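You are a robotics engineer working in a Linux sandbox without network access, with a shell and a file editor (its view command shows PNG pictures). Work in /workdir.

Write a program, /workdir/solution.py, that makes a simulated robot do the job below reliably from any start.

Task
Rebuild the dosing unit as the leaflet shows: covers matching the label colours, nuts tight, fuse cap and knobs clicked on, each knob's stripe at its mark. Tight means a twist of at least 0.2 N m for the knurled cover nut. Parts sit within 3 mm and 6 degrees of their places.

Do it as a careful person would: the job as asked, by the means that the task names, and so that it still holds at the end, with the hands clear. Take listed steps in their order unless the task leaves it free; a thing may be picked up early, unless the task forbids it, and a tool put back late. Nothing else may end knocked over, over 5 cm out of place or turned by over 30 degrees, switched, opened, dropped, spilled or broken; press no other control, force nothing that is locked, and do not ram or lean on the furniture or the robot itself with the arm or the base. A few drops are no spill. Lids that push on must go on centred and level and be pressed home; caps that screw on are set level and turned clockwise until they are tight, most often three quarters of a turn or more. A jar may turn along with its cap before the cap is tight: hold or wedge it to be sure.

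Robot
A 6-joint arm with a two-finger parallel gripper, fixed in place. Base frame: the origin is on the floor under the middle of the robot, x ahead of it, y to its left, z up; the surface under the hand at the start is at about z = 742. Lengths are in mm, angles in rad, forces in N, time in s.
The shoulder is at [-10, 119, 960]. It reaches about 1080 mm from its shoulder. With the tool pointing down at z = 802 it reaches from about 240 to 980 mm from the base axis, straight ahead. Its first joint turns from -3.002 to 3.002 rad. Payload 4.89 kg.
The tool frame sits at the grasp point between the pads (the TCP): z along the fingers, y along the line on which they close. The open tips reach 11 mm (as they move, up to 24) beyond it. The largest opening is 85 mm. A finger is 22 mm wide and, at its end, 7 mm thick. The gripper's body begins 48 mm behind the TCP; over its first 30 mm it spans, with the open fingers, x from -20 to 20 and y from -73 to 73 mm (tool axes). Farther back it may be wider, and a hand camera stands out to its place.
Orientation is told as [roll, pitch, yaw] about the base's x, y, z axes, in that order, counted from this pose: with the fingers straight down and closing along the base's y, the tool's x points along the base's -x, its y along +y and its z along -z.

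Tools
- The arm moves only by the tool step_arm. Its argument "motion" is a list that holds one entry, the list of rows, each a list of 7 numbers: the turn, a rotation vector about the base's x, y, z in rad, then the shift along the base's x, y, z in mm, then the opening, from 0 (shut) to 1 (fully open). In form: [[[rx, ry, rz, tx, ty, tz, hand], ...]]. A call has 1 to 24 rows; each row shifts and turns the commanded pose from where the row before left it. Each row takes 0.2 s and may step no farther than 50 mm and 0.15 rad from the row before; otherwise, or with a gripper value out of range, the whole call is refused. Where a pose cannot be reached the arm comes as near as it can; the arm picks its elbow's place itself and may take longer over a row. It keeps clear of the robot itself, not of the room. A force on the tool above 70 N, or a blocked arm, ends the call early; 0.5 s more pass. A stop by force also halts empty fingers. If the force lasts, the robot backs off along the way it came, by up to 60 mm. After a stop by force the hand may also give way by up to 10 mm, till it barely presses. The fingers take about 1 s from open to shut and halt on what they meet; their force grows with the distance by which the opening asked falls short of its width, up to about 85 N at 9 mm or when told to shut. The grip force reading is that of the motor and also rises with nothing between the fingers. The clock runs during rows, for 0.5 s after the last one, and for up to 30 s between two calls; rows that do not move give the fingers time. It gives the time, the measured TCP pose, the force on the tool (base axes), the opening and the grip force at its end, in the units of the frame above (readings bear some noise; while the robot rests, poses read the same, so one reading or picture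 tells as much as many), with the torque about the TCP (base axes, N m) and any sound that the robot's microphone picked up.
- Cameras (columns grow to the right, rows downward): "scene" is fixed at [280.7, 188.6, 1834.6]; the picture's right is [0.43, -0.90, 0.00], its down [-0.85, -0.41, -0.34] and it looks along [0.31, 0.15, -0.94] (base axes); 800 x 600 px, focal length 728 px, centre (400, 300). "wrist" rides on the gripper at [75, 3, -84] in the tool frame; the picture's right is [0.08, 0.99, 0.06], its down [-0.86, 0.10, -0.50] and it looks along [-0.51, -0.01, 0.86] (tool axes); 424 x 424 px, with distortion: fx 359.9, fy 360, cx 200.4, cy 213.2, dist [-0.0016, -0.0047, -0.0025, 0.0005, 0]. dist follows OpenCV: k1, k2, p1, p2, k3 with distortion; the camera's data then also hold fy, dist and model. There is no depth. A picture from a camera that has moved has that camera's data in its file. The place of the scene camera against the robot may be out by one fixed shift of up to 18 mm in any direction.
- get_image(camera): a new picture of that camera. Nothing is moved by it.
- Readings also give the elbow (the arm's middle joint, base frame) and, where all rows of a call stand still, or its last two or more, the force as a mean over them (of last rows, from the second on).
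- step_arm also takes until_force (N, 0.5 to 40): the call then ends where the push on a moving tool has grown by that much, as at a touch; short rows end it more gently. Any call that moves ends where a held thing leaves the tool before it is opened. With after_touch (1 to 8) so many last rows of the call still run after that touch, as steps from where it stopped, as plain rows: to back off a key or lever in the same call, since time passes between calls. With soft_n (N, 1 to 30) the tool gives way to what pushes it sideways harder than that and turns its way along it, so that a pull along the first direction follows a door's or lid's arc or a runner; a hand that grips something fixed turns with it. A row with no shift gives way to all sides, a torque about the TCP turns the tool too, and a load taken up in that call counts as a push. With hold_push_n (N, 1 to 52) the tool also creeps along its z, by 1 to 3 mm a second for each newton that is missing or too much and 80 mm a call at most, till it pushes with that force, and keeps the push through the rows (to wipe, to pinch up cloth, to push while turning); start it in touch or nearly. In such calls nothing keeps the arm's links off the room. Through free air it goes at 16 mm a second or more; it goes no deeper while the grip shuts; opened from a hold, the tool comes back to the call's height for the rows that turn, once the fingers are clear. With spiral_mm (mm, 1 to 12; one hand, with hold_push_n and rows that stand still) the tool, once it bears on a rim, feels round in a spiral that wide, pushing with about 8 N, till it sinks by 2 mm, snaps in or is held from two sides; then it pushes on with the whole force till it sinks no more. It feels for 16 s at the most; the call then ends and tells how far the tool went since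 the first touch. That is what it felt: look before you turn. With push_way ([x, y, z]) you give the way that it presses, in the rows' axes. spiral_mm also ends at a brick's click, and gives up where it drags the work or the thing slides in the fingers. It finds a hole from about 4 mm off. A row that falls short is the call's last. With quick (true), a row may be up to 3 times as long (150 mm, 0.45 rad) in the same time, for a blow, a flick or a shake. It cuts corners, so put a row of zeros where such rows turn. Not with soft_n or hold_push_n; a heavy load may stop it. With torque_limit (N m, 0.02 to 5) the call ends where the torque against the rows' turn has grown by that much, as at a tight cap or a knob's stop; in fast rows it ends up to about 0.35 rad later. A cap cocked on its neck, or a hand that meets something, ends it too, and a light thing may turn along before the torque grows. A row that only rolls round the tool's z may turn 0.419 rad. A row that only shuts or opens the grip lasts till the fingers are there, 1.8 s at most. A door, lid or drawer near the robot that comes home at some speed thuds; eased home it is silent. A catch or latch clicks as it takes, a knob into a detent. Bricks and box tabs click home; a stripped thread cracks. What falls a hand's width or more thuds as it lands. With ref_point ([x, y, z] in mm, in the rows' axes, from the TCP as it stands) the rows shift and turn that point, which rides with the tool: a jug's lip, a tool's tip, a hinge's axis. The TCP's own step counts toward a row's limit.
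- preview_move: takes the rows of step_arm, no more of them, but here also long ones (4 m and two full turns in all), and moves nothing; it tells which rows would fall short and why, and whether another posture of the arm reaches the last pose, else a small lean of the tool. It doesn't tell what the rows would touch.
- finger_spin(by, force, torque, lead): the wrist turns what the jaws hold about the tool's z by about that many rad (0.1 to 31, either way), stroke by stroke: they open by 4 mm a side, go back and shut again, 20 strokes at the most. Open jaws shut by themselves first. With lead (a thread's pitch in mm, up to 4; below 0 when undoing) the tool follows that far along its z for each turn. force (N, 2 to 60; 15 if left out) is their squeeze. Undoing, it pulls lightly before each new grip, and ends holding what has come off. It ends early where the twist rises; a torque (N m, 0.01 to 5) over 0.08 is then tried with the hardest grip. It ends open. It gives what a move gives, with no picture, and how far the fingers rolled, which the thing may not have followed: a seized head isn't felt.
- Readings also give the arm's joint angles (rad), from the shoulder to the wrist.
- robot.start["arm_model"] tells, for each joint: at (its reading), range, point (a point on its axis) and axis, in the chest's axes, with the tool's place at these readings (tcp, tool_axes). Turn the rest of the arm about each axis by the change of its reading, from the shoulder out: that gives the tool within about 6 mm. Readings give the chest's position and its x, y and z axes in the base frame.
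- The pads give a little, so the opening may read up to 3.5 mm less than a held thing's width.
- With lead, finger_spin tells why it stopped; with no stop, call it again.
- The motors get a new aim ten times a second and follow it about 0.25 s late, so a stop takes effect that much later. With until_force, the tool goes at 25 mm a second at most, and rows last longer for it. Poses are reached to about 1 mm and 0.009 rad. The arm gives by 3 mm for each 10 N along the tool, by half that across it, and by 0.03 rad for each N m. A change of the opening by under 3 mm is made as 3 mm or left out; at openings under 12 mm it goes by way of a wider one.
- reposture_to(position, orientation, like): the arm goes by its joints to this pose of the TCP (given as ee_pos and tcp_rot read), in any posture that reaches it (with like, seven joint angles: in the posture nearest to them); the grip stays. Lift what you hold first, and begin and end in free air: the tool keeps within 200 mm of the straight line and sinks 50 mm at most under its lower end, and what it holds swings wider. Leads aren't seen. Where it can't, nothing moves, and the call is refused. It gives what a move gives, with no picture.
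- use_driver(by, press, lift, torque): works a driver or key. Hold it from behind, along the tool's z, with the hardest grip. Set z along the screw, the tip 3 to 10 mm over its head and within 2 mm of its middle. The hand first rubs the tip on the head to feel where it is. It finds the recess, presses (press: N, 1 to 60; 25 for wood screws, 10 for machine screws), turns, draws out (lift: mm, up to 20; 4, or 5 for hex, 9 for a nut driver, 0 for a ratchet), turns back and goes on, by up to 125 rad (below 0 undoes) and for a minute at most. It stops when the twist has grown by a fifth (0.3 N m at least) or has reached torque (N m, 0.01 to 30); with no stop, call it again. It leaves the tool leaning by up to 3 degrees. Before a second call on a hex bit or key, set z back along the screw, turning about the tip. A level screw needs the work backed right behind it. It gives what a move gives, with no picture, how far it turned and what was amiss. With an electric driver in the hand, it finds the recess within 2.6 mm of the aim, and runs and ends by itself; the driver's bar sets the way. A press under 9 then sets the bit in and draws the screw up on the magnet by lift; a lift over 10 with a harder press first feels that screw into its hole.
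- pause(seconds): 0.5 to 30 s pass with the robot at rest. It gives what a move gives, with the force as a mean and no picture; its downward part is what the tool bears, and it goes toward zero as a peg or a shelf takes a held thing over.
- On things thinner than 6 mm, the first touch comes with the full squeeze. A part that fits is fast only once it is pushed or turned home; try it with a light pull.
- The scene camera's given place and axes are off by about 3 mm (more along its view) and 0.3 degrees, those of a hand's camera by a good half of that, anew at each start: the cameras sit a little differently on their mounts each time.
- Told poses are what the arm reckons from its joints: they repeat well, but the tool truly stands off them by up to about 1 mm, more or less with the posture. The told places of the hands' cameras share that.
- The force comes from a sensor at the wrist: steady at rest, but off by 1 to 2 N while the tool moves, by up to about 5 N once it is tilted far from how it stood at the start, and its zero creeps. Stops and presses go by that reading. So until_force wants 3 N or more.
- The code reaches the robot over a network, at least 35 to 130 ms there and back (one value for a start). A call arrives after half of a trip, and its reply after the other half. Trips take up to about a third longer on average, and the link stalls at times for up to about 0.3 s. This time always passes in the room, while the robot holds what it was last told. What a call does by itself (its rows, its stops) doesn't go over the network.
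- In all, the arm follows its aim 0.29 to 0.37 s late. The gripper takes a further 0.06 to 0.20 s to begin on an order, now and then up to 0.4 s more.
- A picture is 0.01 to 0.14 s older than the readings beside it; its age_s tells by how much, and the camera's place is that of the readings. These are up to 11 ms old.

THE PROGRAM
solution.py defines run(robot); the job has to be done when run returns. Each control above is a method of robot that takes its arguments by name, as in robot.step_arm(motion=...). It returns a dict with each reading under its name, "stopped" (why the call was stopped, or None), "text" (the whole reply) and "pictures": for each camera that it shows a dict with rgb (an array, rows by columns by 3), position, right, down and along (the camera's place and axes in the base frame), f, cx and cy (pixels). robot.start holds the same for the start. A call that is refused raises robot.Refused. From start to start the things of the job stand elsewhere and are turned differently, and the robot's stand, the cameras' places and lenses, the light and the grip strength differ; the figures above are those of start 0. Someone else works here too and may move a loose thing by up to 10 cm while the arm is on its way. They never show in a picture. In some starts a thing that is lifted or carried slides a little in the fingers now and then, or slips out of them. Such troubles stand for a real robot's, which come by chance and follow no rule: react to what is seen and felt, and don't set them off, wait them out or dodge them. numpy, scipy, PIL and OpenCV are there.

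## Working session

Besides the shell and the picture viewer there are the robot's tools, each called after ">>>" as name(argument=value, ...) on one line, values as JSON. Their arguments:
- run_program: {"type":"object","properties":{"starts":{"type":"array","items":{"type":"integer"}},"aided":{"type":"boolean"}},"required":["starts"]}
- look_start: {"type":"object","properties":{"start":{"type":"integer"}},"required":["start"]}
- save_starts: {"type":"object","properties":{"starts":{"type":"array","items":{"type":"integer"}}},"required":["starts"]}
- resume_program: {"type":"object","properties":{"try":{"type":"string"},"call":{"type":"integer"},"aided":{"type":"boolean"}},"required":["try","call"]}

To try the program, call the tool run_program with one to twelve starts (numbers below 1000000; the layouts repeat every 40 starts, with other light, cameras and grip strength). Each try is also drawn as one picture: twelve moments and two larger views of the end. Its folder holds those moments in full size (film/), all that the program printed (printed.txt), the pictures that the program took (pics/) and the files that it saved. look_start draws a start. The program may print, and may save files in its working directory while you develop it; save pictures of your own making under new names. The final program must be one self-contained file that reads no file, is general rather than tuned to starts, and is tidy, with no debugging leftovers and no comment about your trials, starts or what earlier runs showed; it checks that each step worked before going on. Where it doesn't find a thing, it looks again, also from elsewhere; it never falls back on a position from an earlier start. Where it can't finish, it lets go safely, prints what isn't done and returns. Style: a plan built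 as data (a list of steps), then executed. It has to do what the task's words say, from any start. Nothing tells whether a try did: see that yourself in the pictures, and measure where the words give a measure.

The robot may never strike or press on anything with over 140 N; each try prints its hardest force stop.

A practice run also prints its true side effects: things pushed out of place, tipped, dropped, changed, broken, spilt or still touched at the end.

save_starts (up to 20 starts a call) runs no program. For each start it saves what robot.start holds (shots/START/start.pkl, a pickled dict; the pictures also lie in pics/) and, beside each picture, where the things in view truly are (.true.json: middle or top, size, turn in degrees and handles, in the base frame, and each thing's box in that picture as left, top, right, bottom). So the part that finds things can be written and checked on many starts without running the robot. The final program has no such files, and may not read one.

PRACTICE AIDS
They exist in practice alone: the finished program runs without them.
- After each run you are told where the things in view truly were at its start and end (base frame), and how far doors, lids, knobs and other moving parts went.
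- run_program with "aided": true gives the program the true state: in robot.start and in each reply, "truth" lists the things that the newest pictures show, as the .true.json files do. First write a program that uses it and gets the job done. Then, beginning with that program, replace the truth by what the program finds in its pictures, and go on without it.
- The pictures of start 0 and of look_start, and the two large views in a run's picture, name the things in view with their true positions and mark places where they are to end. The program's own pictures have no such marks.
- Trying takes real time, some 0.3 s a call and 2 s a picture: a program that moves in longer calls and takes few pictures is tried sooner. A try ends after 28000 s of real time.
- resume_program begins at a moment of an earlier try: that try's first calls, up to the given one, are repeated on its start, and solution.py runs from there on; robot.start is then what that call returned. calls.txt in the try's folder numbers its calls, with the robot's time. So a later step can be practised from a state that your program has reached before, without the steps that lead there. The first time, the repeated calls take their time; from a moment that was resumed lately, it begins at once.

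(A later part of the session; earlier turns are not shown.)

```bash
cd /workdir && cat src/35_relief.py src/40_cell.py
```

```text
# ------------------------------------------------------------------------ room for the hand

@lru_cache(maxsize=None)
def hand_points(width):
    """Points that fill the hand and the room that its fingers sweep as they close."""
    lattice = np.stack(np.meshgrid(*[np.linspace(0, 1, 6)] * 3), -1).reshape(-1, 3)
    return np.vstack([part.min(0) + lattice * np.ptp(part, axis=0)
                      for part in hand_boxes(width) + hand_boxes(width - 9)[:6:5] + [CAMERA_BOX]])


class Relief:
    """The heights of what stands around a point, on a grid of 1 mm."""

    REACH = 170

    def __init__(self, centre, floor, solids):
        self.corner = at_height(centre - self.REACH, floor)
        self.heights = np.zeros((2 * self.REACH + 1,) * 2, np.float32)
        for points in sorted(solids, key=lambda points: points[:, 2].max()):
            fill_hull(self.heights, (points - self.corner)[:, :2], points[:, 2].max() - floor)

    def with_clutter(self, view, table, known):
        """Add the trays' rims, and every edge in the view that no known solid accounts for.

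        All that lies beyond a rim counts as rim, so that none ever comes between the fingers.
        """
        ticks = np.arange(len(self.heights))
        grid = at_height(self.corner, table) + np.dstack([*np.meshgrid(ticks, ticks, 0)])
        low, high = view.project(grid), view.project(grid + TRAY_RIM * UP)
        shown, green = True, True
        for pixels in (low, high):
            shown &= sample(view.free, pixels, cv2.INTER_NEAREST) > 0
            green &= greenness(sample(view.rgb, pixels)) > 0.2
        trays = np.zeros(shown.shape, np.uint8)
        for patch in large_patches(green & shown):
            fill_hull(trays, patch, 1)
        inset = ndimage.distance_transform_edt(trays | ~shown)
        rims = shown & (inset < 5) if trays[self.REACH, self.REACH] else trays > 0
        for points in known:
            view = view.without(points)
        edges = sample(view.slope * cv2.erode(view.free, np.ones((13, 13), np.uint8)), high) > 9
        by_tray = ndimage.maximum_filter(trays, 15) > 0
        tops = np.select([edges & ~by_tray, rims | edges & (inset > 12)], [60, TRAY_RIM])
        relief = Relief(self.corner + self.REACH, self.corner[2], [])
        relief.heights = np.maximum(self.heights, (tops > 0) * (table + tops - self.corner[2]))
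        return relief

    @cached_property
    def gaps(self):
        """For each height, the level distance to what reaches up to it; below zero within."""
        levels = (np.uint8(self.heights <= z) for z in range(int(self.heights.max()) + 2))
        return np.array([np.minimum(cv2.distanceTransform(free, cv2.DIST_L2, 3), 50)
                         - np.minimum(cv2.distanceTransform(1 - free, cv2.DIST_L2, 3), 50)
                         for free in levels])

    def clearance(self, tool, width):
        """The least level gap between the hand and anything else."""
        points = tool(hand_points(round(width))) - self.corner
        x, y, z = np.clip(np.round(points).astype(int), 0, np.array(self.gaps.shape[::-1]) - 1).T
        return self.gaps[z, y, x].min() if points[:, 2].min() > 0.5 else -np.inf
# ----------------------------------------------------------------------- what stands where

TABLE_GUESS = 742.0
CRUISING_HEIGHT = 118.0     # above the table; nothing that belongs to the job stands higher
PLAUSIBLE, CONVINCING = 0.45, 0.6


class Bench:
    """What is known about the table, the unit and the loose parts, and the looks that tell it."""

    def __init__(self, robot, arm):
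        self.arm = arm
        self.table = TABLE_GUESS
        self.unit = None
        self.loose = []
        self.lost = set()       # the kinds of which a part has fallen or is missing
        self.stray = None       # such a kind, while it is being looked for
        x, y = np.meshgrid(np.arange(-100, 1250, 10.0), np.arange(-1100, 1200, 10.0))
        self.cells = np.dstack([x, y, np.full(x.shape, self.table)])
        self.radius = norm((self.cells - arm.origin)[..., :2])
        self.green, self.plain, self.seen = np.zeros((3, *x.shape), bool)
        self.bumps = []         # solids where the fingers have met something unseen
        picture = robot.start["pictures"]["scene"]
        self.note_trays(View(picture, camera_pose(picture)))

    def cell_of(self, points):
        """Rows and columns of the map, as fractions."""
        return ((points - self.cells[0, 0])[..., 1::-1] / 10).T

    def note_trays(self, view, reach=np.inf):
        """Update the work area, which spans the trays, the unit and the robot."""
        green = greenness(sample(view.rgb, view.project(self.cells))) > 0.25
        green &= norm(self.cells - view.camera.p) < reach
        self.green = ndimage.binary_closing(
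            self.green | ndimage.binary_opening(green, np.ones((3, 3))), np.ones((13, 13)))
        area = np.zeros(self.green.shape, np.uint8)
        fixed = np.vstack([self.arm.origin, *(self.unit.at(HOUSING) if self.unit else ())])
        fill_hull(area, np.vstack([*large_patches(self.green), self.cell_of(fixed)[::-1].T]), 1)
        self.outside = 10 * ndimage.distance_transform_edt(area == 0)

    def beyond(self, points):
        """How far outside the work area the points lie."""
        places = self.cell_of(np.atleast_2d(points))
        return ndimage.map_coordinates(self.outside, places, order=1, mode="nearest")

    def headroom(self, points, least=CRUISING_HEIGHT):
        """How far the points could sink. Outside the work area, tall things may stand."""
        return (points[:, 2] - self.table - np.clip(1.6 * self.beyond(points), least, 250)).min()

    def arm_headroom(self, tool):
        """The same for the arm at a grasp, where it only has to clear the unit and the parts."""
        points = self.arm.bulk(tool)
        over_unit = (abs(self.unit.pose.inverse()(points))[:, :2] < (190, 130)).all(1)
        return self.headroom(points, np.where(over_unit, 100, 30))

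    def cruising(self, tool):
        """The nearest pose within reach at which the hand and its load clear everything."""
        arm = self.arm
        carried = np.vstack(hand_boxes(20) + ([arm.held.corners] if arm.held else []))
        for _ in range(2):
            lift = -self.headroom(np.vstack([tool(carried), arm.bulk(tool)]))
            tool = arm.within_reach(tool.shifted(UP * max(lift, 0)))
        return tool

    def fly(self, goal, opening=None):
        """Travel at a safe height, and go down from there to the goal with care."""
        arm = self.arm
        first, last = self.cruising(arm.pose), self.cruising(goal)
        if opening is not None and first.p[2] > arm.pose.p[2] + 30:
            arm.travel(first)
        arm.travel(first, *map(self.cruising, arm.between(first, last, 44)), opening=opening)
        if norm(goal.p - last.p) > 2:
            arm.travel(goal, until_force=15)

    def look(self, target, distance, roll=0.0, pitch=0.0):
        """Take a picture with the target a little above its middle, leaning if need be."""
        arm, outward = self.arm, bearing(target - self.arm.origin)
        choices = []
        for extra in np.arange(-10, 11, 2) * 0.05:
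            tool = tool_pose((0, 0, 0), outward + roll, (pitch + extra) * heading(outward + np.pi / 2))
            tool = tool.shifted(target - (tool @ arm.mount)([0, -0.08 * distance, distance]))
            safe = self.cruising(tool)
            choices.append((norm(safe.p - tool.p) + 120 * abs(extra), safe))
        self.fly(min(choices, key=lambda choice: choice[0])[1], None if arm.held else FULLY_OPEN)
        picture = arm.picture()
        self.note_trays(arm.view(picture), 1.5 * distance)
        return picture

    def spot_unit(self, target):
        """Look at the target from afar and return the best match for the unit."""
        view = self.arm.past_load(self.arm.view(self.look(target, 400)))
        place = Pose(view.cast(view.centre - [0, 30], target[2]))
        if self.unit:
            patterns, axes = [replace(self.unit, pose=place)], ON_FLOOR
        else:
            patterns = [Thing(UNIT, place, scale, "deck") for scale in (0.95, 1.02)]
            axes = freedom((8, 8, 6), (0, 0, 0.1), 0.04)
        return best_of(fit([view], match, axes, (8, 6, 4, 3, 2, 1.5))[0] for pattern in patterns
                       for match in search(view, pattern, 200, 3.5, all_turns(1, 5), 3))

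    def find_unit(self):
        """Look where the unit was or between the trays, then all along the table."""
        deck = self.unit.pose.p[2] if self.unit else self.table + DECK_HEIGHT
        targets = [self.arm.origin + 620 * heading(angle) for angle in (0.45, 0.1, 0.8, -0.25, 1.15)]
        if self.green.any():
            targets.insert(0, (self.cells[self.green].min(0) + self.cells[self.green].max(0)) / 2)
        if self.unit:
            targets.insert(0, self.unit.pose.p)
        for target in targets:
            target = at_height(target, deck)
            for _ in range(3):
                match = self.spot_unit(target)
                print("unit", match and (match.score, match.pose.p, match.scale))  # DEV
                if not match or match.score < PLAUSIBLE:
                    break
                if norm(match.pose.p - target) < 40 and match.score > (CONVINCING if self.unit else 0.68):
                    self.unit = match
                    return
                target = at_height(match.pose.p, deck)
        raise Setback("the dosing unit was not found")

    def calibrate(self):
        """Fit the unit and the hand camera's mount together, from far and near around the unit."""
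        arm, pictures = self.arm, []
        for looks, spans in (
                (((380, 1.0, 0.0), (260, 2.15, 0.0), (300, -0.2, 0.45), (260, -2.6, 0.0)),
                 (16, 14, 12, 10, 8, 6, 4, 3, 2)),
                (((180, -1.7, 0.0), (200, -0.2, -0.25), (180, 1.3, 0.0)), (6, 4, 3, 2, 2, 1.5, 1.5))):
            pictures += [self.look(self.unit.pose.p, distance, roll, pitch)
                         for distance, roll, pitch in looks]
            self.unit, correction = fit([arm.view(picture) for picture in pictures], self.unit,
                                        freedom((8, 8, 8), (0, 0, 0.1), 0.04, 2.0), spans)
            arm.mount = arm.mount @ correction
            print("calib", self.unit.score, self.unit.pose.p, self.unit.scale, correction.p, turn_vector(correction.R) * 1e3)  # DEV
        NOTES.append(("calib", arm.mount.p, arm.mount.R, self.unit.pose.p, self.unit.pose.R, self.unit.scale))  # DEV
        return [arm.view(picture) for picture in pictures]

    def survey(self):
        """Measure the unit and with it the table's height; return the views of the unit."""
        for _ in range(3):
            self.find_unit()
            views = self.calibrate()
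            if self.unit.score > CONVINCING:
                self.table = self.cells[..., 2] = self.unit.at([0, 0, -DECK_HEIGHT])[2]
                return views
            self.unit, self.arm.mount = None, self.arm.told_mount
        raise Setback("the pictures of the dosing unit disagree")

    def add_to_unit(self, kind, seat):
        solids = [(seat(points), paint) for points, paint in kind.shape.solids]
        self.unit = replace(self.unit, shape=Shape(self.unit.shape.solids + solids))

    def note(self, view):
        """Bring the list of loose parts and the map of the table up to date with a picture."""
        view = view.without(self.unit.at(UNIT_BULK))
        pixels = view.project(self.cells)
        shown = sample(cv2.erode(view.free, np.ones((25, 25), np.uint8)), pixels, cv2.INTER_NEAREST) > 0
        shown &= norm(self.cells - view.cast(view.centre, self.table)) < 200
        self.seen |= shown
        self.plain[shown] = (sample(cv2.dilate(view.slope, np.ones((15, 15))), pixels) < 9)[shown]
        found = [part for part in spot_parts(view, self.table, self.unit.scale, self.stray)
                 if part.score > PLAUSIBLE - 0.05 * (not part.upright) and self.may_lie_at(part)]
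        unseen = [part for part in self.loose if in_view(view, part) < 0.98
                  or norm(part.middle - view.cast(view.centre, self.table)) > 0.55 * view.distance(self.table)]
        self.loose = []
        for part in sorted(found + unseen, key=lambda part: -part.score * part.kind.radius ** 0.5):
            if not any(part.overlaps(other) for other in self.loose):
                self.loose.append(part)
        return [part for part in found if not any(
            part.overlaps(other) and other.kind is not part.kind for other in self.loose)]

    def expect(self, part, pose):
        """Have the next search for such a part begin at this pose."""
        self.loose.append(replace(part, pose=pose, score=1.0))

    def forget(self, point, radius):
        """Have the table around this point looked at again."""
        self.seen &= norm((self.cells - point)[..., :2]) > radius

    def may_lie_at(self, part):
        """Outside the work area, only a match with bare table around it counts."""
        ring = abs(norm((self.cells - part.middle)[..., :2]) - part.kind.radius - 50) < 12
        return self.beyond(part.middle)[0] < 25 or self.plain[ring].sum() > 0.55 * ring.sum()

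    def sweep(self, kind, near):
        """Look over the trays, the work area and then beyond it, yielding after each picture."""
        unit = (abs(self.unit.pose.inverse()(self.cells))[..., :2] < (150, 90)).all(-1)
        ahead = (self.cells - self.arm.origin) @ unit_vector(at_height(self.unit.pose.p, 0)) > 0
        table = ahead & ~unit & (self.radius > 190) & (self.radius < 1150)
        for area, roll, afresh in ((self.green, 0.0, False), (self.outside < 40, 0.0, False),
                                   (self.outside < 110, 1.0, True), (self.outside < 300, 0.0, False),
                                   (self.outside < 110, -1.3, True)):
            if afresh:
                self.seen[:], self.stray = False, kind
                self.lost.add(kind)
            while True:
                wanted = area & table & ~self.seen
                gain = ndimage.gaussian_filter(wanted.astype(float), 9) * wanted
                yield roll, gain.max() < 0.04
                if gain.max() < 0.04:
                    break
                best = np.unravel_index(np.argmax(gain / (300 + norm(self.cells - near))), gain.shape)
                self.seen |= norm(self.cells - self.cells[best]) < 60
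                self.note(self.arm.view(self.look(self.cells[best], 330, roll)))

    def locate(self, kind):
        """Return a part of this kind and the close view that has just confirmed it.

        Clear matches are looked into at once, doubtful ones at the end of a sweep.
        """
        self.stray, tried = kind if kind in self.lost else None, []
        for roll, swept in self.sweep(kind, self.arm.pose.p):
            for _ in range(5):
                guess = max((part for part in self.loose if part.kind is kind
                             and (swept or part.margin > 0)
                             and sum(part.overlaps(other) for other in tried) < 2),
                            key=self.promise, default=None)
                if not guess:
                    break
                tried.append(guess)
                self.loose.remove(guess)
                view = self.arm.view(self.look(guess.middle, 235, roll))
                match = best_of(part for part in self.note(view)
                                if part.kind is kind and part.overlaps(guess))
                print("locate", kind.name, round(guess.score, 2), guess.pose.p, match and (round(match.score, 2), match.pose.p, round(np.degrees(match.pose.tilt))))  # DEV
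                if match and (self.stray or not match.upright or match.margin < 0.2):
                    match = self.examine(match, view)
                if match and match.margin > 0:
                    return match, view
                if guess.margin > 0:
                    self.note(self.arm.view(self.look(guess.middle, 350, roll + 0.6)))
            if swept:
                tried.clear()
        raise Setback(f"no {kind.name} was found")

    def examine(self, part, view):
        """Tell how a doubtful part lies, from this view and two from other sides."""
        views = [view] + [self.arm.view(self.look(part.middle, 235, roll)) for roll in (2.2, -2.2)]
        views = [view.without(self.unit.at(UNIT_BULK)) for view in views]
        guesses = [guess for view in views
                   for guess in spot_parts(view, self.table, part.scale, part.kind)
                   if guess.kind is part.kind and guess.overlaps(part)]
        part = likeliest_pose(views, [part, *guesses])
        print("examined", len(guesses), round(part.score, 2), part.pose.p, round(np.degrees(part.pose.tilt)))  # DEV
        note("examined", part)  # DEV
        self.loose = [other for other in self.loose if not other.overlaps(part)] + [part]
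        return part

    def promise(self, part):
        """Of the clearly seen parts in the work area, the nearest comes first."""
        return (min(part.margin, 0.2) + 0.3 * part.upright - self.beyond(part.middle)[0] / 500
                - norm(part.pose.p - self.arm.origin) / 3000)

    def relief(self, centre, floor, but=None):
        others = [part for part in self.loose if part.margin > 0
                  and not (but and part.overlaps(but))]
        solids = [points for thing in [self.unit, *others] for points in thing.solids()]
        return Relief(centre, floor, solids + self.bumps + [self.unit.at(HOUSING)])

    def free_spot(self, part):
        """An empty place for the part within easy reach, in a tray or on the table."""
        need = part.kind.radius * part.scale / 2 + 38
        beside_unit = abs(self.unit.pose.inverse()(self.cells))[..., :2] - (190, 130)
        allowed = (self.outside == 0) & (self.radius > 400) & (self.radius < 800)
        for _ in range(10):
            room = 10 * ndimage.distance_transform_edt((self.plain | ~self.seen) & (self.outside < 60))
            room = np.minimum(np.minimum(room, beside_unit.max(-1)), need + 40)
            effort = 0.03 * norm(self.cells - part.middle) + 0.1 * abs(self.radius - 560)
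            merit = np.where(allowed, room - effort, -np.inf)
            spot = self.cells[np.unravel_index(np.argmax(merit), merit.shape)]
            view = self.arm.past_load(self.arm.view(self.look(spot, 330)))
            self.note(view)
            if self.plain[norm(self.cells - spot) < need].all():
                return spot + UP * TRAY_FLOOR * (greenness(view.colours(spot)[0]) > 0.2)
            allowed &= norm(self.cells - spot) > 25
        raise Setback("there is no free place to set a part down")
```

```bash
cd /workdir && cat src/50_work.py
```

```text
# ---------------------------------------------------------------------------------- grasps

LEANS = np.radians([-60, -50, -40, -32, -20, 0, 20, 32, 40, 50, 60])
STAND_OFF = Pose([0, 0, -45])
ATTEMPTS = 8
NUT_TORQUE = 0.3
THREAD_PITCH = 1.0
HEIGHT_TOLERANCE = 2.2
STRIPE_TOLERANCE = np.radians(2.5)
NEAR_STEPS = [0 * UP, *disc(1.2, 0, corners=6)]
FAR_STEPS = disc(2.2, 0, corners=10)


@dataclass(frozen=True)
class Grasp:
    tool: Pose                  # in the part's frame
    width: float
    cost: float = 0.0
    landing: Pose = Pose()      # how the part is set down if it is not fitted at once

    @property
    def opening(self):
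        return min(self.width + 9, FULLY_OPEN)


def grasps(part, leans=(0.0,)):
    """The ways to take a part from its top, leaning about the line on which the jaws close."""
    kind, hold = part.kind, np.array(part.kind.hold)
    if kind is TUBE:
        holds = [(hold, 0, kind.width, 0)]
        if any(leans):
            holds += [(hold + [x, 0, 0], 0, kind.width, 1.5) for x in (-20, 20)]
            holds += [(hold, np.pi / 2, BRIDGE_LENGTH, 0), (np.array([0, -5, 1.5]), np.pi / 2, 60.2, 8)]
    else:
        holds = [(hold + aside * heading(yaw) + up * UP, yaw, kind.width, abs(aside) / 3 + up)
                 for yaw, aside, up in product(all_turns(2, 10), (0, -5.5, 5.5), (0, 2.5))]
    for (tips, yaw, width, cost), flip, lean in product(holds, (0, np.pi), leans):
        width *= part.scale
        tool = tool_pose(tips * part.scale + UP * 12, yaw + flip, lean * heading(yaw + np.pi / 2))
        depth = (12 - 11 * abs(np.sin(lean))) / np.cos(lean) - tip_reach(width)
        yield Grasp(tool @ Pose([0, 0, depth]), width, cost)


def righting_swings(part):
    """The ways (heading, swing, lean of the hand) to turn a toppled part towards upright.

    One that is upside down takes two goes; one in a tight corner is first moved as it lies.
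    """
    tilt, yaw = part.pose.tilt, bearing(part.pose.R[:, 2])
    yaws = [yaw, yaw + np.pi][:1 + part.kind.reversible]
    if tilt > 2.9:
        yaws = part.pose.yaw + all_turns(1, 30)
    swings = [tilt] if tilt < 2 else [np.pi / 2] if 90 in part.kind.tilts else [np.pi / 2, 2.0]
    for yaw, swing, extra in product(yaws, swings, (0, -0.25, 0.25)):
        yield yaw, swing, swing / 2 + extra
    yield from product(yaws[0] + all_turns(2, 22.5), [0.0], LEANS)


def righting_grasps(part):
    """The ways to take a toppled part across its widest points."""
    corners = part.corners
    for (yaw, swing, lean), flip, depth in product(righting_swings(part), (0, np.pi), (8, 3)):
        across, swung = heading(yaw + np.pi / 2), turn(swing * heading(yaw - np.pi / 2))
        extent, width = corners @ across, np.ptp(corners @ across)
        a, b = (corners[abs(extent - end) < 0.6].mean(0) for end in (extent.min(), extent.max()))
        skew = norm(b - a) / width - 1
        if skew < (0.01 if swing else 0.15) and width < FULLY_OPEN - 6:
            tool = tool_pose((a + b) / 2, yaw + flip, lean * across) @ Pose([0, 0, depth])
            for up in (UP, swung[2]):
                lowest = (tool([[-11, 0, 0], [11, 0, 0]]) @ up).min()
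                tool = tool.shifted(up * max((corners @ up).min() + 1.2 - lowest, 0))
            turned = replace(part, pose=Pose(R=swung) @ part.pose)
            along = abs(across @ part.pose.R[:, 2])
            cost = 30 * (skew + along * (1 - along)) - 25 * swing - depth / 2
            yield Grasp(part.pose.inverse() @ tool @ Pose([0, 0, -tip_reach(width)]), width, cost,
                        turned.pose.shifted(-turned.foot))


def alike(kind):
    """The turns about its axis that leave a part as it was."""
    return [Pose(R=yawed(angle)) for angle in all_turns(1, 360 / (kind.fold or 24))]


def stands(spot):
    return [Pose(spot, yawed(angle)) for angle in all_turns(1, 20)]


# ------------------------------------------------------------------------------ handling

class Fitter:
    """Carries out the steps of the plan."""

    def __init__(self, robot):
        self.arm = Arm(robot)
        self.bench = Bench(robot, self.arm)
        self.rest_pose = self.arm.pose
        self.placed = None      # the part that was let go on its seat, until it is fastened
        self.last_hold = None   # how it lay in the hand, and the opening then

    def seat(self, step):
        unit = self.bench.unit
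        return Pose(unit.at(step.seat.p), unit.pose.R @ step.seat.R)

    def seats(self, step):
        return [self.seat(step) @ spin for spin in alike(step.kind)]

    def merit(self, tool, opening, *reliefs):
        """How well the hand fits at this pose; minus infinity if it cannot get there."""
        if not all(map(self.arm.reaches, (tool, tool.shifted(45 * UP), tool @ STAND_OFF))):
            return -np.inf
        gaps = np.array([relief.clearance(tool, opening) for relief in reliefs])
        if gaps[0] < -4:
            return -np.inf
        return (4 * np.sum(np.sqrt(np.clip(gaps, 0, 9)) + np.minimum(gaps, 0))
                + min(self.bench.arm_headroom(tool), 0) - 0.4 * self.arm.roll(tool) ** 2)

    def choose_grasp(self, part, view, choices, goals):
        """The best grasp by which to bring the part to one of the goal poses, if any will do."""
        bench = self.bench
        known = bench.relief(part.middle, part.foot[2] - 0.5, but=part)
        solids = [points for thing in [part, *bench.loose] for points in thing.solids()]
        cluttered = known.with_clutter(view.without(bench.unit.at(UNIT_BULK)), bench.table, solids)
        there = bench.relief(goals[0].p, bench.table - 0.5, but=part)
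        takes = []
        for grasp in choices:
            tool = part.pose @ grasp.tool
            lean = max(slant(tool), slant(grasp.landing @ grasp.tool))
            merit = self.merit(tool, grasp.opening, known, cluttered)
            takes.append((merit - 3 * lean - grasp.cost, grasp))
        options = [(merit + self.merit(goal @ grasp.landing @ grasp.tool, grasp.opening, there), grasp)
                   for merit, grasp in sorted(takes, key=lambda take: -take[0])[:36] for goal in goals]
        merit, grasp = max(options, key=lambda option: option[0], default=(-np.inf, None))
        if np.isfinite(merit): print("grasp", round(merit, 1), "lean", round(slant(part.pose @ grasp.tool), 2), "cost", round(grasp.cost, 1), "gaps", [round(float(r.clearance(part.pose @ grasp.tool, grasp.opening)), 1) for r in (known, cluttered)])  # DEV
        return grasp if np.isfinite(merit) else None

    def choose_goal(self, goals):
        """The index of that goal pose of the held part which suits the hand best."""
        arm, there = self.arm, self.bench.relief(goals[0].p, self.bench.table - 5)
        return np.argmax([self.merit(arm.carrying_to(goal), arm.width + 9, there) for goal in goals])

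    def pick(self, part, view, grasp):
        arm, bench = self.arm, self.bench
        bench.loose = [other for other in bench.loose if not other.overlaps(part)] + [part]
        bench.fly(part.pose @ grasp.tool @ STAND_OFF, max(grasp.opening, 50))
        close = arm.view()
        seen = fit([close], part, spans=(8, 6, 4, 3, 2))[0]
        if part.kind is HUB and part.upright:
            seen = with_rollers_found([view, close], seen)
        print("pregrasp", round(seen.score, 2), seen.pose.p - part.pose.p, np.degrees(wrap(seen.pose.yaw - part.pose.yaw)).round(1))  # DEV
        note("pregrasp", seen)  # DEV
        if seen.score < 0.35:
            raise Setback(f"the {part.kind.name} is no longer where it was")
        tool = seen.pose @ grasp.tool
        arm.travel(tool @ Pose([0, 0, -28]), opening=grasp.opening, pace=10, rest=2)
        arm.move(tool, pace=5, until_force=8)
        # Next to a tray's rim, the top edge of an upright part is enough to hold it by.
        overlap = part.kind.height * part.scale - seen.pose.inverse()(arm.tips)[2]
        if norm(arm.pose.p - tool.p) > 2.5 and not (part.upright and overlap > 1.5):
            bench.bumps += [arm.pose(box(-9, 9, y - 3, y + 3, 18, 24))
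                            for y in (-arm.width / 2 - 4, arm.width / 2 + 4)]
            raise Setback(f"the fingers met something beside the {part.kind.name}")
        arm.grip(0)
        if not (grasp.width - 4 if part.upright else 4) < arm.width < grasp.width + 2:
            arm.grip(grasp.opening)
            raise Setback(f"the fingers missed the {part.kind.name}")
        bench.loose.remove(part)
        bench.forget(part.middle, part.kind.radius + 40)
        in_hand = arm.pose.inverse() @ seen.pose
        in_hand.p[1] = grasp.tool.inverse().p[1]
        arm.held = replace(seen, pose=in_hand, ground="unknown")

    def let_go(self):
        """Open the fingers and draw them back off the part."""
        arm = self.arm
        arm.ease_off()
        self.last_hold, arm.held = (arm.held, arm.width), None
        arm.grip(arm.width + 9)
        arm.travel(arm.pose @ Pose([0, 0, -38]), pace=10)

    def set_down(self, spot, landing=Pose()):
        """Put the held part on a free spot."""
        arm, goals = self.arm, [stand @ landing for stand in stands(spot)]
        goal = goals[self.choose_goal(goals)]
        tool = arm.carrying_to(goal)
        self.bench.fly(tool.shifted(25 * UP))
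        arm.move(tool.shifted(-8 * UP), pace=1.5, until_force=4)
        print("set down at", arm.pose.p - tool.p)  # DEV
        self.bench.expect(arm.held, goal)
        self.let_go()

    def restand(self, part):
        """Fetch a part that lies on its side or too far off, and stand it up within easy reach."""
        spot = self.bench.free_spot(part)
        part, view = self.bench.locate(part.kind)
        choices = grasps(part, LEANS) if part.upright else righting_grasps(part)
        grasp = self.choose_grasp(part, view, choices, stands(spot))
        if not grasp:
            raise Setback(f"the {part.kind.name} is out of reach")
        self.pick(part, view, grasp)
        self.set_down(spot, grasp.landing)

    def take(self, step):
        """Pick up a part for the step in a way that lets it go onto its seat."""
        for _ in range(5):
            part, view = self.bench.locate(step.kind)
            grasp = part.upright and self.choose_grasp(part, view, grasps(part), self.seats(step))
            if grasp:
                return self.pick(part, view, grasp)
            self.restand(part)
        raise Setback(f"the {step.kind.name} could not be stood up within reach")

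    def measure_load(self, view):
        """Find the held part in the picture.

        A shift towards the camera looks much like a slide out of the fingers; a small one is
        taken for the former, a large one for the latter.
        """
        load, frame = self.arm.load, view.tool.R
        spin, yaws = (0.1, (0, -0.07, 0.07)) if load.kind.fold in (1, 2) else (0.0, (0,))
        sliding = freedom((0.1, 1, 5), (0, 0, spin), frame=frame)
        fits = [fit([view], load.moved(-drop * UP, yaw), sliding, (6, 4, 3, 2))[0]
                for drop, yaw in product((0, -3, 3, 6, 9, 12), yaws)]
        found = max(fits, key=lambda part: part.score - 0.01 * norm(part.pose.p - load.pose.p))
        print("slide fits", [(round(h.score, 2), round((load.pose.p - h.pose.p)[2], 1)) for h in fits[::len(yaws)]])  # DEV
        if abs(found.pose.p[2] - load.pose.p[2]) < 2:
            found = replace(found, pose=found.pose.raised_to(load.pose.p[2]))
        found = fit([view], found, freedom((2, 1, 0), (0, 0, spin), frame=frame), (5, 4, 3, 2))[0]
        print("held", round(found.score, 2), (found.pose.p - load.pose.p) @ frame, np.degrees(wrap(found.pose.yaw - load.pose.yaw)).round(1))  # DEV
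        if found.score > 0.35:
            self.arm.held = replace(found, pose=view.tool.inverse() @ found.pose)

    def line_up(self, step):
        """Hover over the seat, measure it and the held part, and turn the part to match it."""
        arm, bench = self.arm, self.bench
        hover = UP * (step.joint.rim + 16)
        for _ in range(3):
            best = self.choose_goal(self.seats(step))
            bench.fly(arm.carrying_to(self.seats(step)[best].shifted(hover)))
            view = arm.view()
            self.measure_load(view)
            unit = fit([arm.past_load(view)], bench.unit, freedom((3, 3, 0), (0, 0, 0.01)),
                       (10, 8, 6, 4, 3, 2))[0]
            print("unit", round(unit.score, 2), unit.at(step.seat.p) - self.seat(step).p, np.degrees(wrap(unit.pose.yaw - bench.unit.pose.yaw)).round(2))  # DEV
            note("hover", arm.load, unit)  # DEV
            if unit.score > 0.37:
                bench.unit = unit
                seat = self.seats(step)[best]
                if step.kind.fold and abs(wrap(seat.yaw - arm.load.pose.yaw)) * step.kind.radius > 0.4:
                    arm.travel(arm.carrying_to(seat.shifted(hover)), rest=2)
                return seat
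            bench.find_unit()
        raise Setback("the seat could not be made out")

    def insert(self, step, seat, slack):
        """Lower the held part onto its seat; where it lands on a rim, try again close by."""
        arm, joint, scale = self.arm, step.joint, self.bench.unit.scale
        arm.sounds = ""
        tries = [*product(NEAR_STEPS, [0]), *product([0 * UP], joint.twists), *product(FAR_STEPS, [0])]
        entry = seat.p[2] + joint.inside * scale + slack
        gap, twisted = joint.rim * scale + 1, 0
        for aside, twist in tries:
            aim = Pose(seat.p + aside + UP * (gap + 4), yawed(twist) @ seat.R)
            rise = UP * (aim.p - arm.load.pose.p)
            if twist != twisted:
                arm.travel(arm.pose.shifted(rise), arm.carrying_to(aim), pace=3, rest=2)
                rise, twisted = 0 * UP, twist
            arm.shift(rise, aim.p - arm.load.pose.p, pace=4, rest=1)
            self.check_load()
            trim = aim.p - UP - arm.load.pose.p
            arm.shift(trim, trim - UP * (gap + 11), pace=2.5, until_force=joint.push)
            if joint.spiral and arm.load.pose.p[2] > entry:
                arm.move(rest=8, hold_push_n=20, spiral_mm=joint.spiral)
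            self.check_load()
            print("touch at", arm.load.pose.p - seat.p, np.degrees(wrap(arm.load.pose.yaw - seat.yaw)).round(1), arm.force)  # DEV
            if arm.load.pose.p[2] < entry:
                return
            gap = arm.load.pose.p[2] - seat.p[2]
        raise Setback(f"the {step.kind.name} did not go in")

    def check_load(self):
        if self.arm.width < 4:
            raise Setback(f"the {self.arm.held.kind.name} slipped out of the fingers")

    def excess(self, step):
        """How far the finger tips are from the top of the seated part."""
        top = np.multiply([*step.kind.hold[:2], step.kind.height], self.bench.unit.scale)
        return self.arm.tips - self.seat(step)(top)

    def feel_top(self, step):
        """Touch the part on its seat with the shut finger tips; return how much too high it stands."""
        arm = self.arm
        if arm.opening:
            arm.grip(0)
        else:
            arm.ease_off()
            arm.shift(4 * UP, pace=4)
        offset = self.excess(step)
        arm.shift(-at_height(offset, 0), -offset - 9 * UP, pace=3, until_force=10)
        excess = self.excess(step)[2]
        self.placed.pose.p[2] = self.seat(step).p[2] + max(excess, 0)
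        print("top at", round(excess, 1), arm.sounds)  # DEV
        return excess

    def check_height(self, step):
        excess = self.feel_top(step)
        if abs(excess) > HEIGHT_TOLERANCE:
            raise Setback(f"the {step.kind.name} stands {excess:.0f} mm off its height")

    def press(self, forces, done):
        """Press on with each of the forces in turn, until `done()` holds."""
        arm = self.arm
        for force in forces:
            if done():
                break
            if force <= 52:
                arm.move(rest=8, hold_push_n=force)
            else:
                arm.shift(-UP * np.clip(0.4 * (force - arm.force[2]), 0, 5), pace=1.5, rest=3)
            print("pressed", force, arm.force, arm.tips, arm.sounds)  # DEV

    def take_back(self):
        """Grip the part on its seat again, as it was held before."""
        arm, (part, width) = self.arm, self.last_hold
        tool = self.placed.pose @ part.pose.inverse()
        above = tool.shifted(35 * UP)
        arm.travel(arm.pose.raised_to(above.p[2]), pace=10)
        arm.travel(above, opening=width + 12, rest=4)
        arm.shift(tool.p - arm.pose.p, pace=4, until_force=8)
        arm.grip(0)
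        arm.held = part

    def is_fast(self):
        """Whether the held part resists a light pull."""
        return not self.arm.shift(8 * UP, pace=1.5, until_force=5) and self.arm.width > 4

    def lay(self, step):
        """Press the part home if it stands proud."""
        if abs(self.feel_top(step)) > HEIGHT_TOLERANCE / 2:
            self.press(step.joint.presses, lambda: self.excess(step)[2] < 0.3)
            self.check_height(step)

    def click(self, step):
        """Press the part until it is heard to snap on, or else is felt to be fast."""
        arm = self.arm
        if not -HEIGHT_TOLERANCE < self.feel_top(step) < step.joint.inside:
            raise Setback(f"the {step.kind.name} does not sit on its seat")
        self.press(step.joint.presses, lambda: "snap" in arm.sounds)
        self.check_height(step)
        if "snap" not in arm.sounds:
            self.take_back()
            if not self.is_fast():
                raise Setback(f"the {step.kind.name} did not click on")
            self.let_go()

    def screw(self, step):
        """Run the nut down its stud and tighten it."""
        arm = self.arm
        for _ in range(5):
            start = tool_pose(self.seat(step).p + UP * (5 + tip_reach(NUT.width)),
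                              yaw_and_lean(arm.pose)[0])
            arm.travel(start.shifted(16 * UP), opening=NUT.width + 10, pace=10, rest=1)
            arm.travel(arm.pose.shifted(start.p - arm.pose.p), pace=4, until_force=8)
            if DEV_SKIP_SPIN(step): arm.travel(arm.pose.shifted(30 * UP)); return  # DEV
            stop = arm.spin(by=24, force=30, torque=NUT_TORQUE, lead=THREAD_PITCH)
            print("spun", self.seat(step).inverse()(arm.pose([0, 0, tip_reach(21)])))  # DEV
            if "rose to the torque" in stop:
                arm.travel(arm.pose.shifted(20 * UP), pace=10)
                return self.check_height(step)
            if "nothing" in stop:
                raise Setback("the nut is not on its stud")
        raise Setback("the nut did not come tight")

    def aim_stripe(self, step):
        """Look at the knob, and turn it until its stripe points at the mark."""
        arm, seat = self.arm, self.seat(step)
        knob = Thing(KNOB, seat, self.bench.unit.scale)
        for _ in range(6):
            arm.travel(arm.pose.shifted(15 * UP))
            arm.travel(arm.pose.raised_to(seat.p[2] + 80), opening=FULLY_OPEN, rest=5)
            view = arm.view()
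            seen = best_of(fit([view], knob.moved(yaw=yaw), freedom((3, 3, 0), (0, 0, 0.1)),
                               (8, 6, 4, 3, 2))[0] for yaw in all_turns(1, 15))
            error = wrap(seen.pose.yaw - seat.yaw)
            print("check", round(seen.score, 2), seen.pose.p - seat.p, np.degrees(error).round(1))  # DEV
            note("check", seen)  # DEV
            if seen.score < PLAUSIBLE:
                raise Setback("the knob's stripe could not be made out")
            if abs(error) < STRIPE_TOLERANCE:
                return
            self.take_back()
            twist = Pose(seen.pose.p, yawed(-np.clip(error, -0.8, 0.8))) @ Pose(-seen.pose.p)
            arm.travel(twist @ arm.pose, rest=2, torque_limit=0.25)
            self.let_go()
        raise Setback("the knob's stripe does not stay at its mark")

    def recover(self):
        """After a setback, lift the part off; if it is gone or fast on its seat, lift the bare hand."""
        arm, bench = self.arm, self.bench
        arm.ease_off()
        if self.placed and not arm.held:
            self.take_back()
        elif arm.held:
            arm.grip(0)
        if self.placed and self.is_fast():
            return self.let_go()
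        if arm.held and arm.width < 4:
            print("LOST at", arm.load.pose.p)  # DEV
            bench.expect(arm.held, Pose(at_height(arm.tips, bench.table)))
            bench.forget(arm.tips, 400)
            bench.lost.add(arm.held.kind)
            arm.held = None
        self.placed = None
        arm.move(arm.within_reach(arm.pose.shifted(40 * UP)), pace=10)

    def perform(self, step):
        """Fetch the part, set it on its seat and fasten it, trying again after setbacks."""
        print("=====", step.kind.name, step.seat.p)  # DEV
        arm, bench, misfits = self.arm, self.bench, 0
        for attempt in range(ATTEMPTS):
            try:
                if attempt:
                    self.recover()
                if arm.held and misfits in (2, 4):
                    self.set_down(bench.free_spot(arm.load))
                if not (arm.held or self.placed):
                    self.take(step)
                if not self.placed:
                    seat, misfits = self.line_up(step), misfits + 1
                    self.insert(step, seat, slack=0.8 if misfits > 1 else 0.0)
                    self.placed = arm.load
                    self.let_go()
                for action in step.joint.actions:
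                    action(self, step)
                self.placed = None
                return bench.add_to_unit(step.kind, step.seat)
            except Setback as setback:
                print(f"{step.name}: {setback}")
                print(f"SETBACK {setback}")  # DEV
        raise Setback(f"the {step.name} could not be fitted")

    def withdraw(self):
        """Put down whatever is still held, and take the hand clear."""
        arm, bench = self.arm, self.bench
        try:
            arm.ease_off()
            if arm.held and self.is_fast():
                self.let_go()
            elif arm.held and arm.width > 4:
                self.set_down(bench.free_spot(arm.load))
            bench.fly(self.rest_pose, FULLY_OPEN)
        except Setback as setback:
            print(f"The hand could not be withdrawn: {setback}.")
```

```bash
cd /workdir && cat src/60_plan.py; cat dev/wrap.py; cat dev/ed.py
```

```text
# ------------------------------------------------------------------------------------ plan

@dataclass(frozen=True)
class Joint:
    """How a part goes onto its seat."""
    rim: float              # this far above its seat, a part that is set off centre comes to a stop
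    inside: float           # from this far above its seat on, it is guided and can be let go
    actions: tuple = (Fitter.lay,)  # what is done with it after that
    push: float = 12        # the force with which it is set in while held
    presses: tuple = (25,)  # and those with which it is then pressed home
    twists: tuple = ()      # turns to try if it does not go in
    spiral: float = 0       # how far to feel around for a narrow hole


PUSH_FIT = (25, 40, 52, 52, 58, 62)
IN_TRACK = Joint(16, 6.5)
ON_SHAFT = Joint(12, 7.5, twists=tuple(0.09 * k * way for k in range(1, 9) for way in (1, -1)))
OVER_STUDS = Joint(16, 9)
THREAD = Joint(11, 8.1, (Fitter.screw,), push=10)
IN_HOLDER = Joint(23, 20.3, push=8, presses=PUSH_FIT, spiral=2.5)
CAP_CATCH = Joint(25, 6, (Fitter.click,), presses=PUSH_FIT)
KNOB_CATCH = Joint(10, 6, (Fitter.click, Fitter.aim_stripe), presses=PUSH_FIT)


@dataclass(frozen=True)
class Step:
    name: str
    kind: Kind
    seat: Pose          # in the unit's frame
    joint: Joint


def make_plan(colours):
    """The leaflet's steps, given the label colour of each pump."""
    pumps = list(zip(("left pump", "middle pump", "right pump"), BAYS))
    return [
        *(Step(f"tube of the {pump}", TUBE, Pose([x, PUMP_Y, 0]), IN_TRACK) for pump, x in pumps),
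        *(Step(f"hub of the {pump}", HUB, Pose([x, PUMP_Y, 0]), ON_SHAFT) for pump, x in pumps),
        *(Step(f"{colour} cover of the {pump}", COVERS[colour],
               Pose([x, PUMP_Y, 16], yawed(STUD_ANGLE)), OVER_STUDS)
          for (pump, x), colour in zip(pumps, colours)),
        *(Step(f"{stud} nut of the {pump}", NUT, Pose([*stud_place(x, side), 21]), THREAD)
          for pump, x in pumps for stud, side in (("rear", -1), ("front", 1))),
        Step("fuse", FUSE, Pose([HOLDER_X, KNOB_Y, 0]), IN_HOLDER),
        Step("fuse cap", CAP, Pose([HOLDER_X, KNOB_Y, 13.5]), CAP_CATCH),
        *(Step(f"knob of the {pump}", KNOB, Pose([x, KNOB_Y, 0]), KNOB_CATCH) for pump, x in pumps),
    ]


def label_colours(views, unit):
    """The colour of each bay's label."""
    spots = np.array([[x, LABEL_Y + y, 0] for x in range(-30, 31, 2) for y in (-5, 0, 5)])
    labels = [np.vstack([view.colours(points)[view.shows(points)] for view in views])
              for points in (unit.at(spots + [bay, 0, 0]) for bay in BAYS)]
    return max(permutations(COVERS), key=lambda colours: sum(
        may_be(seen, [PAINT_NAMES.index(colour)]).mean() for seen, colour in zip(labels, colours)))


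def run(robot):
    fitter = Fitter(robot)
    plan = []
    try:
        views = fitter.bench.survey()
        plan = make_plan(label_colours(views, fitter.bench.unit))
        while plan:
            fitter.perform(plan[0])
            del plan[0]
        print("The dosing unit is rebuilt.")
        print("ALL DONE")  # DEV
    except Setback as setback:
        print(f"Stopped, as {setback}.")
        print("Not done:", ", ".join(step.name for step in plan) or "the whole job")
        print("FAILED", setback)  # DEV
    if fitter.bench.unit and not fitter.arm.held: fitter.bench.look(fitter.bench.unit.pose.p, 330, pitch=0.3)  # DEV
    fitter.withdraw()
import pickle as _pk, time as _tm, traceback as _tb
np.set_printoptions(precision=2, suppress=True, linewidth=200, legacy='1.25')
_KNOWN = {'time_s','ee_pos','tcp_rot','contact_force','moment','width','grasp_force','stopped','text','pictures','joint angles','elbow','chest position','chest axes','truth','arm_model',"joints allow a turn about the tool's z of",'mean force'}
class _Rec:
    def __init__(s, r): s.r = r; s.start = r.start; s.Refused = r.Refused; s.n = 0; s.log = [dict(n=0, call='start', kw={}, reply=s.slim(r.start))]
    def slim(s, r):
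        d = {k: v for k, v in r.items() if k != 'pictures'}
        d['pictures'] = {c: {k: v for k, v in p.items() if k != 'rgb'} for c, p in (r.get('pictures') or {}).items()}
        return d
    def __getattr__(s, name):
        def call(**kw):
            r = getattr(s.r, name)(**kw); s.n += 1
            who = [f.name for f in _tb.extract_stack()[:-1] if f.name not in ('move', 'call', 'spin', 'travel', 'run', '_run', '<module>', 'picture', 'view', '<listcomp>', '<genexpr>')][-2:]
            s.log.append(dict(n=s.n, call=name, kw=kw, who=who, reply=s.slim(r)))
            if 'ee_pos' in r:
                print(f"  #{s.n} {'/'.join(who)} {name if name != 'step_arm' else len(kw['motion'][0])} { {k: v for k, v in kw.items() if k != 'motion'} or ''} t{r['time_s']} {r['ee_pos']} {r['tcp_rot']} F{r['contact_force']} Mz{r['moment'][2]} w{r['width']}/{r['grasp_force']}", {k: str(v).replace("the force on the tool changed by as much as was asked; the commanded pose now lies on the row's line, as far along as the tool got", 'TOUCH') for k, v in r.items() if k not in _KNOWN} or '')
            else: print(f"  #{s.n} {'/'.join(who)} {name}")
            return r
        return call
NOTES = []; _R = []
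def note(tag, *things): NOTES.append((tag, _R[0].n, [(t.kind.name, t.pose.p, t.pose.R, t.scale, t.ground, t.score, t.shape.solids if t.kind is UNIT else None) for t in things]))
_run = run
def run(robot):
    rec = _Rec(robot); t0 = _tm.time(); _R[:] = [rec]
    try: _run(rec)
    finally:
        _pk.dump(dict(log=rec.log, notes=NOTES), open('log.pkl', 'wb')); print('real', round(_tm.time() - t0), 'cpu', round(_tm.process_time()))
        print('\n' * 1 + ' ' * 2600)
NOTES = []
def DEV_SKIP_SPIN(step): return step.seat.p[0] < 100
def sub(f, a, b):
    f = F(f); s=open(f).read(); assert s.count(a)==1, (f,a,s.count(a)); open(f,'w').write(s.replace(a,b))
def between(f, a, b, new):
    f = F(f); s=open(f).read(); assert s.count(a)==1, (f,a,s.count(a)); i=s.index(a); j=s.index(b,i+1) if b else len(s); open(f,'w').write(s[:i]+new+s[j:])
def F(f):
    import glob
    return glob.glob(f'/workdir/src/{f:02d}_*')[0] if isinstance(f,int) else f
```

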